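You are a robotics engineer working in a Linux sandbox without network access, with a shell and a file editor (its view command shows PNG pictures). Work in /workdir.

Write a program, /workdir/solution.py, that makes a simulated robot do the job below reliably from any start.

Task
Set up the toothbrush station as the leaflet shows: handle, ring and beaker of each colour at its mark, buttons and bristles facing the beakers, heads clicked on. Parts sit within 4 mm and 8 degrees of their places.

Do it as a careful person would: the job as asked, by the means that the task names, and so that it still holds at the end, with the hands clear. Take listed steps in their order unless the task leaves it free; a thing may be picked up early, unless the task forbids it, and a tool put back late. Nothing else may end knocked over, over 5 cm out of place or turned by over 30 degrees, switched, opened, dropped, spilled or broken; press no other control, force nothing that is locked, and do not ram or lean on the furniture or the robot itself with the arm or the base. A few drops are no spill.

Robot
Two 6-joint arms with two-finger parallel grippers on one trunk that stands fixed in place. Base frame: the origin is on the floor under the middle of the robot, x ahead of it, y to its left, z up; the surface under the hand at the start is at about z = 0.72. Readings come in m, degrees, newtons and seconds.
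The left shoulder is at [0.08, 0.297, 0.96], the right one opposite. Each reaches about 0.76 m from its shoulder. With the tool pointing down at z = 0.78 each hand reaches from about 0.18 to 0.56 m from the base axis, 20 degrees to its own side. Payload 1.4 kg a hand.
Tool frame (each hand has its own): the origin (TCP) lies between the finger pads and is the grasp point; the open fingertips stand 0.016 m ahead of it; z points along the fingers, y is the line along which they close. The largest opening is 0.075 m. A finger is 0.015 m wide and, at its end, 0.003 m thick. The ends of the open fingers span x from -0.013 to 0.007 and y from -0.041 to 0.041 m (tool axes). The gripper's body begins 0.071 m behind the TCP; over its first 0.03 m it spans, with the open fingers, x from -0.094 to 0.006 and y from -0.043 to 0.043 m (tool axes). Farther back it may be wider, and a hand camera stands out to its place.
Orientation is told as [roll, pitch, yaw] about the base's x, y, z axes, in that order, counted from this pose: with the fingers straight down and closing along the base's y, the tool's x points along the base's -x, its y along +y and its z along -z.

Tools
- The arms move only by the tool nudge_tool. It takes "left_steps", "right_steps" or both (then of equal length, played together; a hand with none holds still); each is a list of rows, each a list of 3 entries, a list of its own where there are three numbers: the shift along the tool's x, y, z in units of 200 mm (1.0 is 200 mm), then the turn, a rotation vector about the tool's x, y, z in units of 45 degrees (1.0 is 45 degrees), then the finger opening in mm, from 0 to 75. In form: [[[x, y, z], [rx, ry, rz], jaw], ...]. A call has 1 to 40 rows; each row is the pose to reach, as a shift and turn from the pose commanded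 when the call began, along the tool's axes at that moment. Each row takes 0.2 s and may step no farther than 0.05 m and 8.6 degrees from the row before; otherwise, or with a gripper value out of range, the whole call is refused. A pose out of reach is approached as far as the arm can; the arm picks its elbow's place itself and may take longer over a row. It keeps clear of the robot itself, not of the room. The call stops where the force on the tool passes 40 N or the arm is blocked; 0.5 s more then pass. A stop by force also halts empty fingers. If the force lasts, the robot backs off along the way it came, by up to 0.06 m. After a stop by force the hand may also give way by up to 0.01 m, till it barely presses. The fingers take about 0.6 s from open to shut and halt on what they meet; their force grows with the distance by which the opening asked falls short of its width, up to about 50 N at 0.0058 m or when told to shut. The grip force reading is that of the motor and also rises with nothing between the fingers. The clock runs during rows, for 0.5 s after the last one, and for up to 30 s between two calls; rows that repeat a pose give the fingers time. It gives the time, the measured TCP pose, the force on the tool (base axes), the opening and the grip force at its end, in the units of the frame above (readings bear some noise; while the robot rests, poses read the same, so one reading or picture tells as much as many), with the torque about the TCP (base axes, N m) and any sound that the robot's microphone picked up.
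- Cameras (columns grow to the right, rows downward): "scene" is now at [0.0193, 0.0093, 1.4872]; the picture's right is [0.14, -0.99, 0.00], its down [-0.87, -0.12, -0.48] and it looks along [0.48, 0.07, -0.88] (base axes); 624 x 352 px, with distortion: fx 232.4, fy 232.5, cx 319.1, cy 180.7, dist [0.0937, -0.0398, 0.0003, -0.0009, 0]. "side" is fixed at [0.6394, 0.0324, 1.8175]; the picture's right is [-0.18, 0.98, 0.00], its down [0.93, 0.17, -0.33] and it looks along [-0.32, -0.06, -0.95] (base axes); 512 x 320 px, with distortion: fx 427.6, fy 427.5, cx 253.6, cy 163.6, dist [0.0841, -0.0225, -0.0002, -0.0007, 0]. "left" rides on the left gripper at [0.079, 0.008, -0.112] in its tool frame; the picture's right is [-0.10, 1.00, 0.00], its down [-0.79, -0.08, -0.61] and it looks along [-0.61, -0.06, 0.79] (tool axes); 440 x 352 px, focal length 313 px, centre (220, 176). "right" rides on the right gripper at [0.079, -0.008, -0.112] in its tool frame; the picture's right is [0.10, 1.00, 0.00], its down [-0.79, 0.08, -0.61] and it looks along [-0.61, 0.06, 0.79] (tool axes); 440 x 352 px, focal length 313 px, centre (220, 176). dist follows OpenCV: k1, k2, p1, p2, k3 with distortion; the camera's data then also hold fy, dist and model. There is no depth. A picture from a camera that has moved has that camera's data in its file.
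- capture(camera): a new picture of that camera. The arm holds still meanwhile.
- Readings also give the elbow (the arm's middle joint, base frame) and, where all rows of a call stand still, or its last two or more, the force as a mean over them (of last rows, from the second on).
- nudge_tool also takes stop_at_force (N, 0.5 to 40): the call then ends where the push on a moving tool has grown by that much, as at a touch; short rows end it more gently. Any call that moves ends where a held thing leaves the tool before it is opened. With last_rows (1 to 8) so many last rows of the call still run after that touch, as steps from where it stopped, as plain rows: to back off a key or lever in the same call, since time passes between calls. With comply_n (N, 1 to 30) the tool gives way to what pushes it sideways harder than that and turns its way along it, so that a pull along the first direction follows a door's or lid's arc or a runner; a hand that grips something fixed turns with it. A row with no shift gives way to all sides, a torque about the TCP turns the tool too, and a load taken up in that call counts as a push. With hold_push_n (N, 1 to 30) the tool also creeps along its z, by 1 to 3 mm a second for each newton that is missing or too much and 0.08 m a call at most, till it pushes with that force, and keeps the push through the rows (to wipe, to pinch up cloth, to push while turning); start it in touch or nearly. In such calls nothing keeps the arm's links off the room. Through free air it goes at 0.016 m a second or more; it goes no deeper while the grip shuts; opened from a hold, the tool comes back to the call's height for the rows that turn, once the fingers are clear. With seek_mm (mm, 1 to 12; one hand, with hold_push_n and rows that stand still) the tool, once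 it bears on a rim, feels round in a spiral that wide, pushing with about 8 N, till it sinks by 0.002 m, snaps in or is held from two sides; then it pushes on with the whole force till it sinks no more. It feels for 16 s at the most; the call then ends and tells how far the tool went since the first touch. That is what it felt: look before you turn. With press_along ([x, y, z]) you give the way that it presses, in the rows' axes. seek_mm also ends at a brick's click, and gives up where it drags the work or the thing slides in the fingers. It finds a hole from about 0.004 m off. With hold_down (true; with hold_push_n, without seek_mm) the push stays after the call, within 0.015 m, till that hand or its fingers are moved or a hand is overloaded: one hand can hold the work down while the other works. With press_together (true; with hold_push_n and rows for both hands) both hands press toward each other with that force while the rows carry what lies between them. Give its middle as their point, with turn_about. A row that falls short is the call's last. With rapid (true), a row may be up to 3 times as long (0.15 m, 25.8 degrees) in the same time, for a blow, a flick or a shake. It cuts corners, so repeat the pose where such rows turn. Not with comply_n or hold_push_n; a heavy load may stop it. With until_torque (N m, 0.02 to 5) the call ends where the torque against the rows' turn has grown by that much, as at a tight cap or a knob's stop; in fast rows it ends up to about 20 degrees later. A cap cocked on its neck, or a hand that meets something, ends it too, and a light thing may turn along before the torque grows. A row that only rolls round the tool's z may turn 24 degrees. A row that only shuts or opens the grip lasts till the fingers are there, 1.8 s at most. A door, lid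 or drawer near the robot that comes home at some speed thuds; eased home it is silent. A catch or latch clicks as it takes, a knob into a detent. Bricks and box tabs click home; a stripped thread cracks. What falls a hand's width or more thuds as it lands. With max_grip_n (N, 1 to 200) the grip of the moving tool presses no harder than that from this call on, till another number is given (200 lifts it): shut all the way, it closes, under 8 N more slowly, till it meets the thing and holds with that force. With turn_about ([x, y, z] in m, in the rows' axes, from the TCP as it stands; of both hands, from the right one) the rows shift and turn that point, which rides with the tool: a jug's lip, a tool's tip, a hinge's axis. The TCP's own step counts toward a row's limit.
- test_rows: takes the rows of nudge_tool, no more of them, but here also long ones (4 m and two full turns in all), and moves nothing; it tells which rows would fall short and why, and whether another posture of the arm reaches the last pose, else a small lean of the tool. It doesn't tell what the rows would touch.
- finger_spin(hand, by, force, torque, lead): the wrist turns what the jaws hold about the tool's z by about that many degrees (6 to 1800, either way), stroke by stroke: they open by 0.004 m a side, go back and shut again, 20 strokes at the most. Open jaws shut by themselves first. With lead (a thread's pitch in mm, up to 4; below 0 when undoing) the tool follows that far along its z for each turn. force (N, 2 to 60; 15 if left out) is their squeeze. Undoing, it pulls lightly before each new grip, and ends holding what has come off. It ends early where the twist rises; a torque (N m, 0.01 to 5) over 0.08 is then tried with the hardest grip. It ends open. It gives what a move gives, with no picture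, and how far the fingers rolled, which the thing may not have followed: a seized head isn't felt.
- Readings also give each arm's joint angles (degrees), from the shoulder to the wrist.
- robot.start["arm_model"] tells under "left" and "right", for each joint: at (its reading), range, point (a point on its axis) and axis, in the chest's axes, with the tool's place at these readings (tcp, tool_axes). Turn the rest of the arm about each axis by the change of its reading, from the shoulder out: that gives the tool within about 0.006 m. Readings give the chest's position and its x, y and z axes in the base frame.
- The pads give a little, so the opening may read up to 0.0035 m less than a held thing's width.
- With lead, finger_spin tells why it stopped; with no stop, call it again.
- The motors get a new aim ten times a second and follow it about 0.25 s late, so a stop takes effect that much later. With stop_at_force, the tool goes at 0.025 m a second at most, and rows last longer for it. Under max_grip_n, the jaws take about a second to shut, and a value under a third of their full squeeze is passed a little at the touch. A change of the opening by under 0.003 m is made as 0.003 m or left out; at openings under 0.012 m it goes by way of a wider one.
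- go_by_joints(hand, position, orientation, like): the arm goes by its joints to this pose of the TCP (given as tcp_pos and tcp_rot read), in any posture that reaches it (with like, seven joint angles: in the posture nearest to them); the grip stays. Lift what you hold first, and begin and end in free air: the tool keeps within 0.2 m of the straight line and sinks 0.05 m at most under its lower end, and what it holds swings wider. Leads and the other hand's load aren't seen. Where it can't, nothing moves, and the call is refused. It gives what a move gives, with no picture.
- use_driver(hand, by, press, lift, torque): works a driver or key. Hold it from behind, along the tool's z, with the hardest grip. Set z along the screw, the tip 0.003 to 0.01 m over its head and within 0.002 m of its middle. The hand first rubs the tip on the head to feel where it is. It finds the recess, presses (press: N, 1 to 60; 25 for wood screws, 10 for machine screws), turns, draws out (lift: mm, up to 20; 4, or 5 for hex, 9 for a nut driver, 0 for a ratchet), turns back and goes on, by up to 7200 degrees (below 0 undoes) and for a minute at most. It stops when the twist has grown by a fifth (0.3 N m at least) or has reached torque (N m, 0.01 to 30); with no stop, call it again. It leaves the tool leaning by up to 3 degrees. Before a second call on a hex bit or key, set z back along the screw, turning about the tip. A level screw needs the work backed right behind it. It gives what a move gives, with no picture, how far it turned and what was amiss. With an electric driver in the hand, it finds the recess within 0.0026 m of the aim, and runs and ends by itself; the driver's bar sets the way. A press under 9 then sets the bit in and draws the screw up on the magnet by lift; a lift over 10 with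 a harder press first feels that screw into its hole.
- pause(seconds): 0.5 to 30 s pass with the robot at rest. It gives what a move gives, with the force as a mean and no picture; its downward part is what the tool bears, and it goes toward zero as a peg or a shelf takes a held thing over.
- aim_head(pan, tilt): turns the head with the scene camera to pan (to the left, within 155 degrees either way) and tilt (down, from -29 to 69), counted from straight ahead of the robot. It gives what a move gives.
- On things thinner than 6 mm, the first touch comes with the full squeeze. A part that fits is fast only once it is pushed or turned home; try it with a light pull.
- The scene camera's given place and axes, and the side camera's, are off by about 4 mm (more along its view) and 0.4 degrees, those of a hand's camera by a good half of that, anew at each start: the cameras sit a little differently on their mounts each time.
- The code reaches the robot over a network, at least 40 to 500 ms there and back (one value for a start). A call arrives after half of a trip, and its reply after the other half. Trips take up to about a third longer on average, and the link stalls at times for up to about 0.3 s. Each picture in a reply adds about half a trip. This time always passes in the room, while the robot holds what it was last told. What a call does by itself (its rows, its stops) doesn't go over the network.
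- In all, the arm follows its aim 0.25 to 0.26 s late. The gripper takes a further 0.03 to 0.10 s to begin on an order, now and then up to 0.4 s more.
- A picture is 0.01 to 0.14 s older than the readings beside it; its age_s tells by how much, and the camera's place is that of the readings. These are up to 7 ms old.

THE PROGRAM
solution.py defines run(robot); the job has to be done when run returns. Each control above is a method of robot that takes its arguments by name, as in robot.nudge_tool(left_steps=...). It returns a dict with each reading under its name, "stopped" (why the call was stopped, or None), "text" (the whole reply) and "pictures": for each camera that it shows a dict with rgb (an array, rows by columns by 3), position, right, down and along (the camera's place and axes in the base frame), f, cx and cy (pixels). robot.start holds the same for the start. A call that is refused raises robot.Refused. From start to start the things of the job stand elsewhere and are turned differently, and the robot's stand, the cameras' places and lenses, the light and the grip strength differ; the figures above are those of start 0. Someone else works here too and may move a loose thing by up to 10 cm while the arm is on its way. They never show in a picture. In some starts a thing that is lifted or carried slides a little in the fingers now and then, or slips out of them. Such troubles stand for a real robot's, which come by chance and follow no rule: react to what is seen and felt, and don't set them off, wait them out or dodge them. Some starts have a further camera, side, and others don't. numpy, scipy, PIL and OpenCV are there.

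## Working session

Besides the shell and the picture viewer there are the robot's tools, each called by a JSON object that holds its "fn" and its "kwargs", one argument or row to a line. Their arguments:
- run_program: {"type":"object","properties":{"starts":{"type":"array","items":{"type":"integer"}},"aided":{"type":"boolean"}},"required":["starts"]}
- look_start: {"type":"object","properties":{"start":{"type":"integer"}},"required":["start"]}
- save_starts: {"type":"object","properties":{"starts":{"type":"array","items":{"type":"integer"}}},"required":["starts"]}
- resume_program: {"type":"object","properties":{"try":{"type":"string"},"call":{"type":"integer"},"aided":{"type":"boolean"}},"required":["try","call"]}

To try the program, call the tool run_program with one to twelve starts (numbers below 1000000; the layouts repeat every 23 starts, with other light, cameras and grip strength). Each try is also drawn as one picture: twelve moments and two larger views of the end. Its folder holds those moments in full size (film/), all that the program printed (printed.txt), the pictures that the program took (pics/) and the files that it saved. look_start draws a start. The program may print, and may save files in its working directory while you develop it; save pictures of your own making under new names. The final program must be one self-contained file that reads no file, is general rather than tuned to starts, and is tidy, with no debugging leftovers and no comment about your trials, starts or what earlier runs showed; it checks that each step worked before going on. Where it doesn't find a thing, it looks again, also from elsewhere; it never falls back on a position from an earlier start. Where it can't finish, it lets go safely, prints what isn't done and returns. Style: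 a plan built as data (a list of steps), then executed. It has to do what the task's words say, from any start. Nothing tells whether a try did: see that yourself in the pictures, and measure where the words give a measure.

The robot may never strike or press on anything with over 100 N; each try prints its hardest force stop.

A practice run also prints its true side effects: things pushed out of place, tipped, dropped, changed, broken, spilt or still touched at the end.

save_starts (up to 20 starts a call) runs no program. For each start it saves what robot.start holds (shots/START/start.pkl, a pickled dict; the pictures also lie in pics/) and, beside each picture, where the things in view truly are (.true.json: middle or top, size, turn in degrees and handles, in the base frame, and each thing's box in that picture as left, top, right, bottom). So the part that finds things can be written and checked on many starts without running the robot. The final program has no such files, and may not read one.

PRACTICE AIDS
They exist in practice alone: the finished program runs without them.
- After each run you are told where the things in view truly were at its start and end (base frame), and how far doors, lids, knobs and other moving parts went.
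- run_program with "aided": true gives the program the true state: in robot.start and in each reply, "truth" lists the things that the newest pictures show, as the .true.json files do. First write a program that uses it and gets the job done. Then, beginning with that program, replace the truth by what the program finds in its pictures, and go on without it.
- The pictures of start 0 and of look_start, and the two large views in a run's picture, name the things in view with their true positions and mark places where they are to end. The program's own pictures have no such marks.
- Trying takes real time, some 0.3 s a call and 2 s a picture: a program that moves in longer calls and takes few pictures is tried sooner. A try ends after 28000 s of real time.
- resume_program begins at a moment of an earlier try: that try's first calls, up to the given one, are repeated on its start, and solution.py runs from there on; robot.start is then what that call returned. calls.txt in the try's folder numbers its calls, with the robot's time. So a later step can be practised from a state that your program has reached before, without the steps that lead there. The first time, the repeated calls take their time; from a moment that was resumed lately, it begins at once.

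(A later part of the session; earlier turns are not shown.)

```bash
cd /workdir; cut -c1-170 runs/026_start40/say.txt | sed -n 151,230p; cat two.py
```

```text
   push 2 [ 3.  -2.1 -1.5] [-0.6 -0.5 29.8] [-0.4  0.2  0.8]
 #200 v40 L: base n456 0.97 x0 d0.1; orange dispenser n63 0.98 x1 d1.4
   left [1.  1.1 0.3] rot [ 0.2 -0.6 29.6]
== set in the sand timer 0 664s
   grasp 72 62 399.931956083095 -310.0
 #202 v41 R: sand timer n59 0.81 x3 d1.9
 #205 v42 R: sand timer n70 0.79 x7 d2.8
   miss [ 0.1 -0.1 -0. ] width 25.0 25.3
   pull [-1.6  0.3  2.5] rise [-0.   0.3  0.3] w 25.0
   rock [np.int64(7), np.int64(11)]
   out [ 17.  -23.5   3.2  11.7   6.2  28.9] [-7.  -2.2 -3.1] 26.4
 #212 v43 R: 
   back [-0.6  0.7 -0.3 -4.6 -1.8  5. ] [ 6.3  0.6 -0.9] 24.6
   pull [-3.3 -1.   0.2] rise [-2.7 -0.5  6.1] w 24.6
   lifted lag 4.1
 #216 v44 R: sand timer n90 0.79 x18/n85 0.33 x3 d7.7
   vantage [-72 310 12 0] [-72 350 28 0] [-64 350 20 0]
 #218 v45 L: base n494 0.97 x3 d1.6
 #220 v46 R: sand timer n88 0.84 x1 d0.6
 #223 v47 R: sand timer n88 0.78 x0 d0.4
 #225 v48 L: base n464 0.96 x0 d0.3; sand timer n45 0.80 x4 d2.3
   above [ 0.4  2.4 29.9] rot [ 4.7 -2.1 51.2]
   peck [0. 0.] -> [-1.8  0.4 23.1] [-0.6 -0.7  2.2]
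   above [ 0.9  3.4 28.5] rot [ 4.5 -2.1 50.8]
   peck [0.7 1.1] -> [-0.8  1.  22.9] [-0.7  0.2  1.8]
   above [-1.1  2.8 28.3] rot [ 4.8 -2.1 51.1]
   peck [-0.7  1.1] -> [-2.4  1.8 22.7] [-0.7  0.8  1.9]
   above [ 0.9  1.5 28.5] rot [ 4.9 -2.2 50.8]
   peck [ 0.7 -1.1] -> [-1.9 -1.6 22.6] [ 0.2 -0.4  1.4]
   above [-0.8  1.1 28.6] rot [ 4.7 -2.1 50.9]
   peck [-0.7 -1.1] -> [-2.6 -0.6 22.4] [-0.3  0.6  1.2]
   above [ 1.3  2.9 28.3] rot [ 4.9 -2.2 51. ]
   peck [1.3 0. ] -> [ 2.5 -1.2 17.1] [ 2.5  0.9 -0.7]
   push 2 [ 2.3  0.1 -1.1] [-0.2 -0.3 50.6] [-0.2 -0.5  0.6]
 #254 v49 L: base n485 0.96 x1 d0.4; sand timer n30 0.87 x1 d1.8
   left [ 1.4  0.5 -1.7] rot [ 0.1 -0.8 50.6]
real 963s cpu 21s
# two.py cols scale run:k[:name:w:h] ...
from dev import *
ims=[]; C={}
for a in sys.argv[3:]:
    run,k,*r=a.split(':'); L=C.setdefault(run,None) or load(run); C[run]=L; v=restore(L['views'][int(k)]); bx=None
    if r: bx=around(v,[b for b in v.bodies if r[0] in b.name][0],*map(int,r[1:]))
    ims.append(overlay(v,s=int(sys.argv[2]),box=bx,label=run[4:]+' v'+k,wire=True))
cv2.imwrite('v/a.png',tiles(ims,int(sys.argv[1])))
```

```bash
cd /workdir; cat src/g_work.py
```

```text
# ---------------------------------------------------------------------------- picking

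APPROACH, LETTING_GO, RING_FEELING_JAW = 45., 4.5, 13.
TOUCH_GIVE = .5
ROCKING, ROCKING_TORQUE = 30, 150


def holder_of(cell, part):
    """The body that takes a part, and the part's place on it."""
    if part.kind in ('ring', 'head'):
        return cell.part('handle', part.colour), shift(z=SHOULDER_Z if part.kind == 'ring' else COLLAR_TOP)
    return cell.base, shift(MARK_X[part.colour], RECESS_Y if part.kind == 'beaker' else POCKET_Y, SEAT_Z)


def seat_of(cell, part):
    holder, local = holder_of(cell, part)
    return holder.pose @ local


def backed_off(poses, distance):
    """Tool poses drawn back along the fingers."""
    return poses @ shift(z=-distance)


class Grasp:
    """A hand's pose on a part, and the turn about its axis with which the part is set in."""

    def __init__(self, part, height, tilt, yaw):
        grip = KINDS[part.kind].grip
        self.local = hand_pose((0, 0, height), yaw, tilt) @ shift(-grip.pad[0], 0, -grip.pad[1])
        self.height, self.tilt, self.yaw, self.twist = height, tilt, yaw, 0.
        self.width, self.opening, self.origin = grip.width, min(grip.width + grip.opening, OPEN), None


def best_of(arm, paths, jaws, ignore, bonus, room, least=1.):
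    """Of paths (rows of tool poses), the index and the merit of the roomiest one within reach."""
    slack = arm.slack(paths).min(1)
    hope = np.minimum(slack / 2, 12) + bonus
    best = None, -np.inf
    for k in np.argsort(-hope):
        if slack[k] > 3 and hope[k] > best[1]:
            gap = arm.clearance(paths[k], jaws, ignore, floor_height=-np.inf).min()
            merit = hope[k] - 3 * max(0, room - gap) - .5 * max(0, 2.3 * room - gap)
            if gap > least and merit > best[1]:
                best = k, merit
    return best


def plan_grasp(cell, arm, part):
    """The grasp that leaves the most room both where the part stands and at its seat, or None."""
    kind, seat, start = KINDS[part.kind], seat_of(cell, part), upright(part.pose)
    holder, width = holder_of(cell, part)[0], kind.grip.width
    yaws = {'handle': np.array([90.]), 'head': np.arange(50., 131, 10)}.get(
        part.kind, np.arange(0., 360, 10) - heading(start))
    groups = [[k] for k in range(len(yaws))] if part.has_front else [list(range(len(yaws)))]
    ignore = (part, holder, cell.part('ring', part.colour)) if holder is not cell.base else (part,)
    whims, best = 3 * cell.whim(len(yaws)), (None, -np.inf)
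    for rank, (height, tilt) in enumerate(itertools.product(kind.grip.heights, kind.grip.tilts)):
        if 12 - rank * .7 < best[1]:
            break
        grasps = [Grasp(part, height, tilt, yaw) for yaw in yaws]
        tools, opening = np.array([grasp.local for grasp in grasps]), grasps[0].opening
        taking = start @ np.stack([backed_off(tools, APPROACH), backed_off(tools, 8), tools, tools, tools,
                                   shift(z=30) @ tools], 1)
        jaws = np.array([opening, opening, opening, (opening + width) / 2, width, width])
        setting = seat @ np.stack([tools, backed_off(tools, 25), backed_off(tools, APPROACH),
                                   shift(z=kind.rims[0] + 8) @ tools], 1)
        in_hand = carry(inverse(tools[0]), part.shape.cloud)
        if min(solid.distance(in_hand).min() for solid in arm.palm.shape.solids) < 4:
            continue
        for group in groups:
            take, first = best_of(arm, taking[group], jaws, (part,), whims[group], kind.grip.room)
            put, second = best_of(arm, setting[group], width + LETTING_GO, ignore,
                                  -abs(wrap(yaws[group] - 90)) / 40, 6, -1.5)
            if take is not None and put is not None and min(first, second) - rank * .7 > best[1]:
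                grasp = grasps[group[take]]
                grasp.twist = yaws[group[put]] - grasp.yaw
                best = grasp, min(first, second) - rank * .7
    return best[0]


def pose_on(part, local):
    """A function that gives a hand's pose on a standing part, as the part's estimate improves."""
    facing = heading(part.pose)

    def goal():
        pose = upright(part.pose) if part.kind == 'ring' else part.pose
        return (pose if part.has_front else pose @ turn(facing - heading(pose))) @ local
    return goal


def come_near(cell, arm, part, goal, jaw):
    """Brings the hand in front of its goal on a part, and makes sure that the part is there."""
    place, tray = part.pose[:3, 3], cell.trays[:part.kind in ('ring', 'head')]
    arm.travel(backed_off(goal(), APPROACH), jaw)
    if not cell.look(arm, *tray, part)[part] or np.linalg.norm(part.pose[:3, 3] - place) > 12:
        part.known = False
        raise Trouble(f'the {part.name} is no longer where it was')


def feel_height(arm, part, start, level):
    """Lowers the fingertips onto a surface at level over the part's foot, which tells its height."""
    def tips():
        corners = np.concatenate([carry(finger.pose, finger.shape.corners) for finger in arm.fingers])
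        return corners[:, 2].min() - part.pose[2, 3] - level + TOUCH_GIVE

    arm.settle(start)
    above = arm.pose
    for depth in tips() + np.array([4., 9.]):
        arm.creep(arm.command_for(shift(z=-depth) @ above))
        say('   felt', round(tips(), 1), 'lag', round(arm.pose[2, 3] - above[2, 3] + depth, 1))
        if arm.pose[2, 3] > above[2, 3] - depth + 2.5:
            part.assume(arm.tool, shift(z=tips()) @ part.pose, sigmas(np.inf, np.inf, np.inf, .5))
            break
    arm.creep(arm.command_for(above), pace=3)


def come_close(cell, arm, part, goal, jaw):
    """Brings the hand from near its goal onto it. Small parts are hard to range, and so are felt."""
    if part.kind == 'ring':
        arm.move(shift(z=20) @ goal(), pace=8, jaw=RING_FEELING_JAW)
        feel_height(arm, part, shift(z=13) @ goal(), RING_HEIGHT)
        arm.set_jaw(max(jaw, 30))
        cell.look(arm, part)
        arm.set_jaw(jaw)
    else:
        arm.settle(backed_off(goal(), 22))
    if part.kind == 'head':
        feel_height(arm, part, shift(z=2) @ goal(), 0)
    with arm.other.imagined(arm.other.rest):
        if arm.clearance(goal()[None], jaw, (part,), floor_height=-np.inf)[0] < -.5:
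            arm.move(backed_off(arm.pose, APPROACH), pace=8)
            raise Trouble(f'there is too little room at the {part.name}')
    if part.kind == 'ring':
        arm.reach(lambda: shift(z=10) @ goal(), .8)
        arm.creep(arm.command_for(goal()), pace=2.5)
    else:
        arm.settle(goal())
        cell.look(arm, part)
        if arm.off(goal()) > 1.2:
            arm.reach(goal, 1.2)


def draw_out(cell, arm, ring):
    """Draws a ring that is hemmed in to a free spot, with a corner of the shut fingers in its hole."""
    place, cloud = ring.pose[:3, 3], cell.cloud((ring,))
    cloud = np.r_[cloud[abs(cloud[:, 2] - place[2] - RING_HEIGHT) < RING_HEIGHT - 2, :2], cell.brink]
    ways = turn(np.arange(0, 360, 15))[:, :3, 0] * 14
    way = ways[np.argmax(sum(cdist((place + ways * share)[:, :2], cloud).min(1) for share in (.5, 1)))]
    yaws, tilts = grid(np.arange(0, 360, 10), (32, 22, 14)).T
    tools = hand_pose((0, 0, RING_HEIGHT - 3), yaws, tilts) @ frame(-FINGERTIP)
    paths = upright(ring.pose) @ np.stack([backed_off(tools, APPROACH), shift(z=2) @ tools], 1)
    paths = np.concatenate([paths, frame(way) @ paths], 1)
    best = best_of(arm, paths, 0., (ring,), tilts / 5 + 3 * cell.whim(len(paths)), 3)[0]
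    if best is None:
        raise Trouble(f'there is no clear way to the {ring.name}')
    say('   draw out', yaws[best] + heading(ring.pose), tilts[best], way)
    goal = pose_on(ring, shift(z=2) @ tools[best])
    come_near(cell, arm, ring, goal, 30.)
    come_close(cell, arm, ring, goal, 0.)
    start = shift(z=-3) @ arm.pose
    arm.creep(arm.pressing(start, -1.5 * UP, FINGERTIP),
              arm.pressing(frame(way) @ start, unit(way) - 1.5 * UP, FINGERTIP),
              arm.command_for(frame(way) @ start))
    ring.restart(None, frame(way) @ upright(ring.pose), STANDING)
    arm.move(shift(z=12) @ arm.pose, backed_off(shift(z=12) @ arm.pose, APPROACH), pace=6)
    arm.set_jaw(OPEN)
    ring.known = bool(cell.look(arm, ring)[ring])
    if not ring.known:
        raise Trouble(f'the {ring.name} did not come along')


def take_hold(cell, arm, part, grasp):
    """Shuts the fingers on a part."""
    goal = pose_on(part, grasp.local)
    come_near(cell, arm, part, goal, grasp.opening)
    come_close(cell, arm, part, goal, grasp.opening)
    miss = between(goal(), arm.pose)
    if np.linalg.norm(miss[3:]) < 3:
        arm.set_jaw(0, max_grip_n=KINDS[part.kind].grip.squeeze)
    say('   miss', miss[3:], 'width', round(arm.width, 1), grasp.width)
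    if abs(arm.width - grasp.width) > 4:
        arm.set_jaw(grasp.opening)
        arm.move(backed_off(arm.pose, APPROACH))
        part.known = False
        raise Trouble(f'the fingers missed the {part.name}')
    in_hand = inverse(grasp.local @ motion(miss * [0, 1, 0, 1, 0, 1]))
    sight = np.r_[0, 0, 0, unit(carry(inverse(in_hand), arm.mount[None, :3, 3])[0])]
    part.restart(arm.tool, in_hand, spread(np.array([.5 * DEG, 1.5 * DEG, .5 * DEG, .8, .2, .8]), inverse(in_hand))
                 + spread(sigmas(0, 1.5, 0, 0)) + 1.5 * np.outer(sight, sight))
    arm.held, arm.grasp, grasp.origin, part.placed = part, grasp, arm.pose, False


def rock_loose(cell, arm, part, tray):
    """Lifts a part a little; if it is jammed at the tray's lip, it is rocked till it comes free."""
    start, foot = arm.pose, frame(part.pose[:3, 3])
    side = unit(start[:3, 1] * [1, 1, 0])
    axes = np.cross(UP, np.outer((1, -1), side * np.sign(side @ (foot - tray.pose)[:3, 3])))
    angles, hand = np.arange(0, ROCKING + 1, 3), inverse(foot) @ start
    for stroke in range(8):
        arm.creep(arm.command_for(shift(z=7 + (stroke > 0)) @ start))
        say('   pull', arm.pull(), 'rise', (arm.pose - start)[:3, 3], 'w', arm.width)
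        if arm.pull()[2] < 1.8:
            return
        arm.set_jaw(0, max_grip_n=200)
        paths = [foot @ shift(z=1 + 13 * np.sin(angles * DEG) * (part.kind == 'timer')) @ turn(angles, axis) @ hand
                 for axis in axes[:1 + (part.kind == 'timer')]]
        counts = [np.argmin(np.r_[np.minimum(arm.slack(path), arm.clearance(path, arm.width, (tray,), None, -np.inf)), 0] > 1)
                  for path in paths]
        best = np.argmax(counts)
        path = paths[best][:max(counts[best], 1)]
        say('   rock', counts)
        out, back = ([arm.pressing(pose, 1.5 * UP, part.local[:3, 3], way * ROCKING_TORQUE * axes[best])
                      for pose in path[::way]] for way in (1, -1))
        arm.creep(*out, pace=8)
        say('   out', between(foot, arm.pose @ inverse(hand)) / ([DEG] * 3 + [1] * 3), arm.pull(), arm.width)
        cell.look(arm)
        arm.creep(*back, pace=8)
        say('   back', between(foot, arm.pose @ inverse(hand)) / ([DEG] * 3 + [1] * 3), arm.pull(), arm.width)
    arm.creep(arm.command_for(start))
    arm.held = None
    arm.set_jaw(arm.grasp.opening)
    part.attach(None)
    arm.move(backed_off(arm.pose, APPROACH), pace=8)
    raise Trouble(f'the {part.name} is stuck in the tray')


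def pick(cell, arm, part):
    """Takes a part from where it stands."""
    if np.linalg.norm(arm.other.pose[:2, 3] - part.pose[:2, 3]) < 260:
        arm.other.park()
    with arm.other.imagined(arm.other.rest):
        kind, grasp = KINDS[part.kind], plan_grasp(cell, arm, part)
    if part.kind == 'ring' and (grasp is None or cell.attempt == 3):
        arm.other.park()
        draw_out(cell, arm, part)
        grasp = plan_grasp(cell, arm, part)
    if grasp is None:
        raise Trouble(f'there is no clear grasp of the {part.name}')
    say('   grasp', grasp.height, grasp.tilt, grasp.yaw, grasp.twist)
    take_hold(cell, arm, part, grasp)
    tray = cell.trays[kind.hand]
    if tray.known and abs(max(abs(inverse(tray.pose) @ part.pose)[:2, 3] - TRAY_HALF)) < 20 and part.kind in ('ring', 'timer'):
        rock_loose(cell, arm, part, tray)
    arm.move(shift(z=36 if kind.racked else 30) @ arm.pose, pace=6)
    say('   lifted lag', round(arm.lag, 1))
    cell.look(arm, part)


# ---------------------------------------------------------------------------- placing

LATTICE = np.array([(1.3 * (i + j % 2 / 2), 1.15 * j) for i in range(-3, 4) for j in range(-4, 5)])
FEELING_OFFSETS = LATTICE[np.argsort(np.linalg.norm((LATTICE - [.01, .1]) / [1, 1.5], axis=1))][:21]
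SNAP_FORCES = (16, 21, 26)
SNAP_COURSE = np.r_[np.linspace(.2, 1, 16), np.ones(6), np.linspace(.9, .05, 10)]
PLACE_TOLERANCE, TURN_TOLERANCE = 4., 8.


def is_seated(cell, part):
    """If the part is estimated to sit at its place."""
    offset = inverse(seat_of(cell, part)) @ part.pose
    return (np.linalg.norm(offset[:3, 3]) < PLACE_TOLERANCE and lean(offset) < TURN_TOLERANCE
            and not (part.has_front and abs(heading(offset)) > TURN_TOLERANCE))


def watch(cell, carrier, goal, point, subjects):
    """Sets the other hand's camera where it sees a point from the side, with the carrier at goal.

    Gives the arm that is to watch: the carrier itself if the other finds no place.
    """
    observer = carrier.other
    facing = heading(goal @ FINGERS_DOWN)
    points = point + grid((-8, 8), (-8, 8), (2, 14))
    with carrier.imagined(goal):
        poses = observer.vantages(points, (190, 220, 250, 280, 310, 350, 400), (12, 20, 28, 36, 45),
                                  lambda bearing, far, elevation: abs(abs(wrap(bearing - facing)) - 70) / 20
                                  + far / 60 + abs(elevation - 28) / 25, subjects)
    if observer.visit(poses):
        return observer
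    observer.park()
    return carrier


class Placing:
    """Sets the held part into its seat, watched by the other hand."""

    def __init__(self, cell, arm):
        self.cell, self.arm, self.part, self.observer = cell, arm, arm.held, arm
        self.kind, self.holder = KINDS[self.part.kind], holder_of(cell, self.part)[0]
        self.facing = heading(seat_of(cell, self.part) @ turn(arm.grasp.twist) @ arm.grasp.local
                              @ FINGERS_DOWN)
        self.low_side, self.clear = unit(np.array(self.kind.lean, float)), self.kind.rims[0]

    @property
    def rise(self):
        """Where the part's foot is, seen from its seat."""
        return (inverse(seat_of(self.cell, self.part)) @ self.part.pose)[:3, 3]

    def goal(self, height, offset=(0, 0), leaning=0.):
        """The hand's pose with the part so high over its seat."""
        pose, hand = seat_of(self.cell, self.part) @ shift(*offset, height), inverse(self.part.local)
        spin = 0 if self.part.has_front else self.facing - heading(pose @ hand @ FINGERS_DOWN)
        return pose @ turn(leaning, np.cross(UP, (*self.kind.lean, 0))) @ turn(spin) @ hand

    def command(self, height, offset=(0, 0), leaning=0., down=0., aside=0.):
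        """The command for that pose, with the foot pressing down and toward its low side."""
        force = seat_of(self.cell, self.part)[:3, :3] @ np.r_[aside * self.low_side, -down]
        return self.arm.pressing(self.goal(height, offset, leaning), force, self.part.local[:3, 3])

    def look(self, arm):
        """Measures the part and its holder; the carrier's fingers tell where a hidden part is."""
        fingers = self.arm.fingers if arm is not self.arm and self.holder is not self.cell.base else ()
        return self.cell.look(arm, *self.cell.station(), *fingers, self.part)

    def standoff(self):
        """A pose from which the carrier sees past the part to its seat."""
        poses = np.array([frame(-back * turn(self.facing)[:3, 0] + up * UP) @ self.goal(self.clear + 8)
                          for back in (50, 35, 20, 0) for up in (6, 25)])
        gaps = self.arm.clearance(poses, self.arm.width, load=(self.part.shape, self.part.local))
        return poses[np.argmax(np.minimum(np.minimum(gaps, 2 * self.arm.slack(poses)), 10))]

    def approach(self):
        """Brings the part over its seat, and has both cameras measure it there."""
        cell, arm = self.cell, self.arm
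        self.observer = watch(cell, arm, self.goal(self.clear + 8),
                              carry(seat_of(cell, self.part), self.clear * UP[None])[0], (self.part, self.holder))
        looks = [self.look(self.observer)]
        station = [looks[0][body] for body in cell.station()]
        if False in station and not any(station):
            cell.base.known = False
            raise Trouble('the base is no longer where it was')
        arm.travel(self.standoff())
        looks.append(self.look(arm))
        if self.holder is not cell.base:
            looks.append(self.look(self.observer))
        arm.move(self.goal(self.clear + 11), pace=8)
        arm.settle(self.goal(self.clear + 6))
        looks.append(self.look(arm))
        witnesses = cell.station() if self.holder is cell.base else [self.holder]
        if not any(seen[body] for seen in looks for body in witnesses):
            raise Trouble(f'the {self.holder.name} is not to be seen')

    def peck(self, rim, offset):
        """Tries to pass a rim at an offset, with the lower edge of the foot first if it is tipped."""
        arm, low_side = self.arm, self.low_side
        if low_side.any():
            behind = offset - 2.2 * low_side
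            arm.creep(self.command(rim - 1, behind, 1), self.command(rim - 1.5, behind, 1, down=.7),
                      self.command(rim - 2, offset + low_side, 1, down=1, aside=1.8),
                      self.command(rim - 4, offset + low_side, .2, down=1.3, aside=.8), pace=2)
        else:
            arm.creep(self.command(rim - 8, offset))
        say('   peck', offset, '->', self.rise, arm.force)
        return self.rise[2] < rim - 3

    def enter(self, rim, offsets):
        """Feels for the way past a rim. The first touch on the rim tells how high the part truly is."""
        arm, part = self.arm, self.part
        for count, offset in enumerate(offsets):
            above = rim + 3 + 1.5 * self.low_side.any(), offset - 2.2 * self.low_side, 1
            arm.settle(self.goal(*above))
            if count % 7 == 0:
                self.look(self.observer)
            if np.linalg.norm(self.rise[:2] - above[1]) > .5:
                arm.reach(lambda: self.goal(*above), .8)
            say('   above', self.rise, 'rot', between(seat_of(self.cell, part), part.pose)[:3] / DEG)
            if self.peck(rim, offset):
                return
            if count == 0 and self.holder is not self.cell.base and abs(self.rise[2] - rim) < 4:
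                before = self.rise
                part.assume(self.holder, shift(z=rim - .5 - self.rise[2]) @ part.pose,
                            sigmas(np.inf, np.inf, np.inf, .6))
                say('   touch', self.rise - before)
            arm.creep(self.command(rim + 3, offset, 1), pace=3)
        raise Trouble(f'the {part.name} does not go in')

    def lower(self):
        """Lowers the part till it bears on its seat."""
        self.arm.creep(self.command(-2), pace=2)
        for force in (2, 4, 7):
            self.arm.creep(self.command(-1, down=force), pace=4)
            say('   push', force, self.rise, between(seat_of(self.cell, self.part), self.part.pose)[:3] / DEG, self.arm.force)
            if self.rise[2] < 2:
                break
        home = abs(self.rise[2] + 1) < 3.5
        self.arm.creep(self.command(max(self.rise[2], 0) - 1), pace=5)
        if not home:
            raise Trouble(f'the {self.part.name} does not go home')

    def snap_on(self):
        """Presses a head onto its shaft; tells if it snapped. Once on, it is not pulled back."""
        self.arm.creep(self.command(2))
        say('   down', self.rise, self.arm.force)
        if self.rise[2] < 6.5:
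            raise Trouble(f'the {self.part.name} went past the shaft')
        snaps = self.cell.snaps
        for force in SNAP_FORCES:
            self.arm.dither([self.command(0, down=share * force) for share in SNAP_COURSE])
            say('   press', force, self.rise, self.arm.force)
            if self.cell.snaps > snaps:
                return True
        return self.rise[2] < 2

    def release(self):
        """Lets go, and tells if a picture then shows the part out of its place."""
        arm, part = self.arm, self.part
        arm.held, part.placed = None, True
        arm.set_jaw(arm.grasp.width + LETTING_GO + 2.5 * (part.kind != 'timer'))
        part.attach(self.holder)
        part.loosen(spread(sigmas(1, 1, .6, 1.5)))
        arm.move(backed_off(arm.pose, APPROACH), pace=6)
        seen = self.look(self.observer)[part] or self.look(arm)[part]
        say('   left', self.rise, 'rot', between(seat_of(self.cell, part), part.pose)[:3] / DEG)
        astray = seen and not is_seated(self.cell, part)
        if part.kind == 'handle' and not astray:
            part.assume(self.holder, seat_of(self.cell, part), sigmas(1, 1, .4, .5))
        return astray


def place(cell, arm, part):
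    placing = Placing(cell, arm)
    placing.approach()
    try:
        for rim in placing.kind.rims:
            placing.enter(rim, FEELING_OFFSETS[:9] * 2.3 if rim > placing.kind.rims[-1] else FEELING_OFFSETS)
        snapped = placing.snap_on() if part.kind == 'head' else placing.lower()
    except Trouble:
        if arm.held:
            arm.move(placing.goal(placing.clear + 15), pace=4)
        raise
    astray = placing.release()
    if part.kind == 'head' and not snapped:
        print(f'Not done: the {part.name} did not snap on')
    elif astray and placing.holder is cell.base:
        part.attach(None)
        part.placed = False
        raise Trouble(f'the {part.name} does not sit in its place')
```

```bash
cd /workdir; cat src/e_arm.py src/i_plan.py
```

```text
# ---------------------------------------------------------------------------- arms

OPEN = 75.
JOINT_FRICTION = np.array([.2, .3, -.28, .18, .24, .22]) * DEG
JOINT_STIFFNESS = np.array([80e3, 80e3, 80e3, 10e3, 10e3, 10e3])
DITHER = (2.5, -2.2, 1.9, -1.6, 1.3, -1., .7, -.4, 0., 0.)
LINK_RADIUS, HAND_GAP = 42., 58.
CLUTTER_TOP = TABLE + 25
CAMERA_DIP = 52.4


class Trouble(Exception):
    """Something did not go as planned."""


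def line(start, end, pace):
    """Poses after start up to end, pace mm apart at the most."""
    way = between(start, end)
    count = int(max(np.linalg.norm(way[3:]) / pace, np.linalg.norm(way[:3]) / (pace * .2 * DEG))) + 1
    return list(start @ motion(np.outer(np.arange(1, count + 1) / count, way)))


def link_points(side, tool):
    """Points along the upper arm, the forearm and the wrist."""
    joints = solve_arm(side, tool)[1]
    shares = np.linspace(0, 1, 7)[:, None]
    return np.concatenate([joints[..., k:k + 1, :] * (1 - shares) + joints[..., k + 1:k + 2, :] * shares
                           for k in (1, 2, 3)], -2)


class Arm:
    """One arm with its gripper and camera. Poses given to it are true poses in the room."""

    def __init__(self, cell, name):
        self.cell, self.name, self.side = cell, name, 1 if name == 'left' else -1
        self.mount, start = camera_mount(self.side), cell.robot.start
        self.bias = np.zeros(3)
        self.command = self.reading_in(start)
        self.tool = Tool(cell.belief, self.side, self.command)
        self.camera = Body(cell.belief, self.tool, self.mount, sigmas(.25, .25, 1.4, 3.))
        self.fingers = [Fixture(cell.belief, self.tool, np.eye(4), finger_shape(side), 'finger')
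                        for side in (1, -1)]
        self.palm = Fixture(cell.belief, self.tool, np.eye(4), palm_shape(self.side), 'palm')
        self.white, self.balanced = WHITE, False
        self.rest = hand_pose((330, 400 * self.side, 1030), 10 * self.side, 25)
        self.jaw, self.held, self.grasp = OPEN, None, None
        self.take(start)

    @property
    def pose(self):
        return self.tool.pose

    @property
    def other(self):
        return self.cell.arms[self.cell.arms[0] is self]

    @property
    def lag(self):
        """How far the hand trails its command."""
        return np.linalg.norm(between(self.tool.reading, self.command)[3:])

    def reading_in(self, reply):
        axes = Rotation.from_euler('xyz', reply[f'{self.name}_tcp_rot'], degrees=True).as_matrix()
        return frame(np.array(reply[f'{self.name}_tcp_pos']) * 1000 + self.bias, axes) @ FINGERS_DOWN

    def take(self, reply):
        self.tool.read(self.reading_in(reply))
        self.width = reply[f'{self.name}_width'] * 1000
        self.force = np.array(reply[f'{self.name}_contact_force'])
        for finger, side in zip(self.fingers, (1, -1)):
            finger.local = shift(0, side * self.width / 2)

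    def capture(self):
        picture = self.cell.robot.capture(camera=self.name)['pictures'][self.name]
        reading = picture_pose(picture) @ inverse(self.mount)
        self.bias += .3 * np.clip(reading[:3, 3] - self.tool.reading[:3, 3], -1, 1)
        self.tool.read(reading)
        return View(picture, self.camera, self.white, self.cell.bodies())

    # -- moving

    def follow(self, commands, jaw=None, **options):
        """Runs through commanded poses, one row each; gives the reply of the last call."""
        self.jaw = self.jaw if jaw is None else float(np.clip(jaw, 0, OPEN))
        for first in range(0, len(commands), 40):
            ways = [between(self.command, pose) for pose in commands[first:first + 40]]
            rows = [[(way[3:] / 200).tolist(), (way[:3] / DEG / 45).tolist(), self.jaw] for way in ways]
            reply = self.cell.call('nudge_tool', **{f'{self.name}_steps': rows}, **options)
            self.command = commands[first + len(rows) - 1]
            if reply['stopped'] or 'out of reach' in reply['text'] and self.lag > 4:
                self.command = self.tool.reading
                break
        if self.held and self.width < self.grasp.width - 6:
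            part, self.held = self.held, None
            part.attach(None)
            part.known = False
            raise Trouble(f'the {part.name} slipped out of the fingers')
        return reply

    def command_for(self, pose):
        return self.tool.reading_for(pose)

    def move(self, *poses, pace=10., jaw=None, **options):
        """Goes along straight lines through the poses, coming to rest at each."""
        commands = [self.command]
        for pose in poses:
            legs = line(commands[-1], self.command_for(pose), pace)
            ease = line(([commands[-1]] + legs)[-2], legs[-1], pace / 2.5)
            commands += legs[:-1] + ease + [legs[-1]]
        return self.follow(commands[1:], jaw, **options)

    def bent(self, command, angles):
        """The command with the joints turned on by these angles."""
        _, points, axes = solve_arm(self.side, command)
        for joint in (frame(points, rotation(axes * angles[:, None])) @ frame(-points))[::-1]:
            command = joint @ command
        return command

    def pressing(self, pose, force, point, torque=(0, 0, 0)):
        """The command for pressing with a force at a point of the tool: the soft joints give."""
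        command = self.command_for(pose)
        _, points, axes = solve_arm(self.side, command)
        torques = dot(np.cross(carry(command, np.array([point], float)) - points, force) + torque, axes)
        return self.bent(command, torques / JOINT_STIFFNESS)

    def pull(self):
        """The force with which the hand pulls, from how far its joints have given."""
        _, points, axes = solve_arm(self.side, self.tool.reading)
        given = np.c_[axes, np.cross(points - self.tool.reading[:3, 3], axes)]
        way = np.kron(np.eye(2), self.tool.reading[:3, :3]) @ between(self.tool.reading, self.command)
        return np.linalg.solve(given.T @ (given / JOINT_STIFFNESS[:, None]), way)[3:]

    def dither(self, commands, fade=DITHER[-5:]):
        """Runs through commands with a shake that keeps the joints free, and fades at the end."""
        sizes = [1.2 * (-1) ** k for k in range(len(commands))] + list(fade)
        shaken = [self.bent(command, size * JOINT_FRICTION)
                  for command, size in zip(commands + commands[-1:] * len(fade), sizes)]
        if 'the other arm' in self.follow(shaken)['text']:
            self.other.park()
            self.follow(line(self.command, shaken[0], 5) + shaken)

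    def creep(self, *stops, pace=1.5):
        """Goes slowly through commanded poses."""
        stops = (self.command, *stops)
        self.dither([pose for start, end in zip(stops, stops[1:]) for pose in line(start, end, pace)])

    def settle(self, pose):
        """Comes to rest at a nearby pose in free air; later rows make up for what it misses by."""
        self.dither(line(self.command, self.command_for(pose), 8), DITHER)
        trailing = between(self.command, self.tool.reading)
        self.command = self.command @ motion(trailing * np.clip(self.lag / 2, .5, .9))

    def reach(self, goal, within):
        """Settles at the pose that the function goal gives, again if it is missed by more than within."""
        for _ in range(3):
            self.settle(goal())
            if self.off(goal()) < within:
                break

    def off(self, pose):
        """How far the hand is from a pose."""
        return np.linalg.norm(between(self.pose, pose)[3:])

    def set_jaw(self, jaw, **options):
        self.follow([self.command], jaw, **options)

    # -- keeping clear

    @contextlib.contextmanager
    def imagined(self, pose):
        """Lets the other arm plan as if this hand were at pose."""
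        self.tool.pose, before = pose, self.tool.pose
        try:
            yield
        finally:
            self.tool.pose = before

    def outline(self):
        """Points all over the gripper, in the tool's axes."""
        return np.concatenate([carry(body.local, body.shape.cloud[::12]) for body in (self.palm, *self.fingers)])

    def clearance(self, poses, jaw, ignore=(), load=None, floor_height=CLUTTER_TOP):
        """For each pose, the gap between the hand (with a load: shape, pose in the hand) and the room."""
        shapes = [(self.palm.shape, np.eye(4))] + [(finger.shape, shift(0, side * jaw / 2))
                                                   for finger, side in zip(self.fingers, (1, -1))]
        shapes += [load] if load else []
        cloud = self.cell.cloud((self.palm, *self.fingers, self.held, *ignore))
        links, other_links = link_points(self.side, poses), link_points(-self.side, self.other.pose)
        hand, other_hand = carry(poses, self.outline()), carry(self.other.pose, self.other.outline())
        gaps = np.minimum.reduce([
            cdist(own.reshape(-1, 3), others).reshape(len(poses), -1).min(1) - margin
            for own, others, margin in ((links, other_links, 2 * LINK_RADIUS + 15), (hand, other_hand, HAND_GAP),
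                                        (links, other_hand, LINK_RADIUS + 15), (hand, other_links, LINK_RADIUS + 15))])
        gaps = np.minimum(gaps, 60.)
        readings = self.tool.reading_for(poses)
        for shape, local in shapes:
            corners, as_read = (carry(these @ local, shape.corners) for these in (poses, readings))
            floor = CLUTTER_TOP if shape is self.palm.shape else floor_height
            gaps = np.minimum.reduce([gaps, corners[..., 2].min(1) - floor,
                                      *(3 * solid.distance(np.concatenate([corners, as_read], 1)).min(1)
                                        for solid in self.cell.trunk)])
            for k, back in enumerate(inverse(poses @ local)):
                points = carry(back, cloud)
                points = points[((points > shape.low - gaps[k]) & (points < shape.high + gaps[k])).all(1)]
                gaps[k] = min(gaps[k], *(solid.distance(points).min(initial=np.inf) for solid in shape.solids))
        return gaps

    def slack(self, poses):
        return joint_slack(self.side, self.tool.reading_for(poses))

    def route(self, goal, jaw):
        """The poses to pass on the clearest way to the goal, and by how much it lacks room."""
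        start, load = self.pose, (self.held.shape, self.held.local) if self.held else None
        end_gaps = self.clearance(np.array([start, goal]), jaw, load=load)
        inward = unit((2 * SHOULDER * [1, self.side, 0] - goal[:3, 3] - start[:3, 3]) * [1, 1, 0])
        best = None, np.inf
        for height, pull in itertools.product((0, 850, 890, 930, 970, 1010, 1060),
                                              (0, 60 * inward, (60, 0, 0), (-50, 0, 0))):
            raised = [frame(pull + UP * max(0, height - pose[2, 3])) @ pose for pose in (start, goal)]
            stops = [pose for pose, end in zip(raised, (start, goal)) if not np.allclose(pose, end)]
            stops.append(goal)
            poses = np.array([pose for a, b in zip([start] + stops, stops) for pose in line(a, b, 16)])
            if self.slack(poses)[1:].min(initial=9) < min(0, self.slack(start)):
                continue
            wanted = np.minimum.reduce([
                np.minimum(gap + .2 * np.linalg.norm(poses[:, :3, 3] - end[:3, 3], axis=1) - 3, 25)
                for gap, end in zip(end_gaps, (start, goal))])
            lack = (wanted - self.clearance(poses, jaw, load=load)).max()
            if lack < best[1]:
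                best = stops, lack
            if lack <= 0:
                break
        return best

    def travel(self, goal, jaw=None):
        """Goes to a pose in free air, around everything that is known."""
        widest = self.width if self.held else max(self.width, self.jaw if jaw is None else jaw)
        stops, lack = self.route(goal, widest)
        if lack > 8:
            self.other.park()
            stops, lack = self.route(goal, widest)
        if lack > 15:
            raise Trouble(f'the {self.name} hand has no clear way')
        self.move(*stops, pace=22 if self.held else 32, jaw=jaw)
        if 7 < self.off(goal) < 30:
            self.settle(goal)
        if self.off(goal) > 20:
            self.command = self.tool.reading
            self.other.park()
            raise Trouble(f'the {self.name} hand fell short of its goal')

    def retire(self, goal):
        """Goes to a pose high up by the clearest way that there is."""
        if self.off(goal) > 30:
            self.move(*(self.route(goal, self.width)[0] or [goal]), pace=22 if self.held else 32)

    def park(self):
        self.retire(frame(self.rest[:3, 3], self.pose[:3, :3]) if self.held else self.rest)

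    def vantages(self, points, distances, elevations, cost, subjects=()):
        """A few different hand poses from which the camera has the points in sight, the cheapest first.

        cost takes the camera's bearings, distances and elevations. The points come to lie off the
        camera's axis, clear of the fingers; the subjects may hide them.
        """
        bearing, distance, elevation, skew = grid(np.arange(-128, 129, 8), distances, elevations,
                                                  (0, -18, 18)).T
        sight = (turn(bearing) @ turn(elevation, (0, 1, 0)))[:, :3, 0]
        eyes = points.mean(0) - distance[:, None] * sight
        poses = hand_pose((0, 0, 0), bearing, CAMERA_DIP - elevation + 10)
        poses = poses @ turn(skew, self.mount[:3, 1])
        poses[:, :3, 3] = eyes - poses[:, :3, :3] @ self.mount[:3, 3]
        slack = self.slack(poses)
        apart = cdist(poses[:, :3, 3], carry(self.other.pose, self.other.outline())).min(1)
        costs = cost(bearing, distance, elevation) + ramp(slack, 20, 0) + abs(skew) / 25
        costs += self.cell.whim(len(costs))
        usable = np.nonzero((slack > 5) & (apart > HAND_GAP))[0]
        own = (self.palm, *self.fingers, *subjects)
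        room = {body: body.pose for body in self.cell.bodies() if body not in own}
        links, found = link_points(-self.side, self.other.pose), []
        for k in usable[np.argsort(costs[usable])]:
            if any(np.linalg.norm(eyes[k] - eyes[other]) < 60 for other in found):
                continue
            lengths = np.linalg.norm(points - eyes[k], axis=1)
            hidden = first_hits(eyes[k], unit(points - eyes[k]), room)[2] < lengths
            ray = eyes[k] + np.outer(np.linspace(0, distance[k], 12), sight[k])
            if (hidden.mean() < .3 and cdist(ray, links).min() > LINK_RADIUS
                    and self.clearance(poses[k:k + 1], self.width)[0] > 20):
                found.append(k)
                if len(found) == 3:
                    break
        say('   vantage', *(f'[{bearing[k]:.0f} {distance[k]:.0f} {elevation[k]:.0f} {skew[k]:.0f}]' for k in found))
        return poses[found]

    def visit(self, poses):
        """Goes, with open fingers, to the first of the poses that it can get to; tells if there was one."""
        for pose in poses:
            with contextlib.suppress(Trouble):
                self.travel(pose, OPEN)
                return True
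        return False


# ---------------------------------------------------------------------------- the job

ATTEMPTS = 6
TRAY_SPOTS = ((500, 310), (350, 310), (600, 310), (400, 420), (400, 220), (520, 430), (520, 200),
              (290, 400), (290, 230))

Step = collections.namedtuple('Step', 'title action subjects')


def find_base(cell):
    """Finds the base with the head's camera, and measures it with the free hands' cameras."""
    for pan in (0, 20, -20):
        view = cell.overview(pan)
        rough, seen = cell.base.pose, []
        for arm in cell.arms:
            if cell.base.known and not arm.held:
                seen.append(cell.measure_base(arm, (0, 45)))
                arm.park()
        cell.base.known = any(seen)
        if cell.base.known:
            view.camera.local = frame((cell.base.pose - rough)[:3, 3]) @ view.camera.local
            cell.chart(view)
            return
    raise Trouble('the base is not to be seen')


def tray_spots(cell, arm):
    return [(x, cell.base.pose[1, 3] + arm.side * y) for x, y in TRAY_SPOTS]


def find_parts(cell):
    """Looks over the trays on both sides of the base for all parts."""
    for hand, arm in enumerate(cell.arms):
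        parts = [part for part in cell.parts if KINDS[part.kind].hand == hand]
        cell.search(arm, parts, tray_spots(cell, arm))
        if all(part.known for part in parts if part.kind in ('handle', 'dispenser')):
            cell.measure_tray(hand)
        arm.park()


def find_again(cell, arm, part):
    """Looks for a part round the place where it was last seen, then all over its tray."""
    spots = [part.pose[:2, 3] + offset for offset in ((0, 0), (-70, 0), (70, 0))]
    arm.other.park()
    if not cell.search(arm, [part], spots + tray_spots(cell, arm)):
        raise Trouble(f'the {part.name} is not to be seen')


def set_up_base(cell):
    if not cell.base.known:
        find_base(cell)
    if not any(part.placed for part in cell.parts):
        arrange_base(cell)


def install(cell, part):
    """Brings a part to its seat, from whatever state an earlier attempt has left."""
    arm = cell.arms[KINDS[part.kind].hand]
    below = {'ring': 'handle', 'head': 'ring'}.get(part.kind)
    if below and not cell.part(below, part.colour).placed:
        raise Trouble(f'its {below} is not in place')
    if not cell.base.known:
        set_up_base(cell)
    if arm.held is not part:
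        if not part.known:
            find_again(cell, arm, part)
        pick(cell, arm, part)
    place(cell, arm, part)


def put_back(arm):
    """Sets the held part down where it was taken from."""
    part, grasp = arm.held, arm.grasp
    arm.retire(shift(z=40) @ grasp.origin)
    arm.settle(shift(z=30) @ grasp.origin)
    arm.creep(arm.command_for(grasp.origin), pace=2)
    arm.held = None
    arm.set_jaw(grasp.opening)
    part.attach(None)
    arm.move(backed_off(arm.pose, APPROACH), pace=8)


def clear_hands(cell):
    for arm in cell.arms:
        arm.park()


def make_plan(cell):
    """The leaflet's steps: base, handles, rings, heads, dispensers and timer, beakers."""
    return [Step('find the base', find_base, ()),
            Step('find the parts', find_parts, ()),
            Step('turn the base to the front', set_up_base, ()),
            *(Step(f'set in the {part.name}', install, (part,)) for part in cell.parts),
            Step('clear the hands', clear_hands, ())]


def carry_out(cell, step):
    """Tries a step several times, each time a little differently; gives what stood in the way."""
    for cell.attempt in range(ATTEMPTS):
        say('==', step.title, cell.attempt, f'{cell.time:.0f}s')
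        try:
            step.action(cell, *step.subjects)
            return None
        except (Trouble, cell.robot.Refused) as trouble:
            reason = str(trouble)
            say('!', step.title, reason, f'#{cell.robot.n}')
    for arm in cell.arms:
        if arm.held:
            with contextlib.suppress(Trouble):
                put_back(arm)
    return reason


def run(robot):
    cell = Cell(robot)
    for step in make_plan(cell):
        reason = carry_out(cell, step)
        if reason:
            print(f'Not done: {step.title} ({reason})')
```

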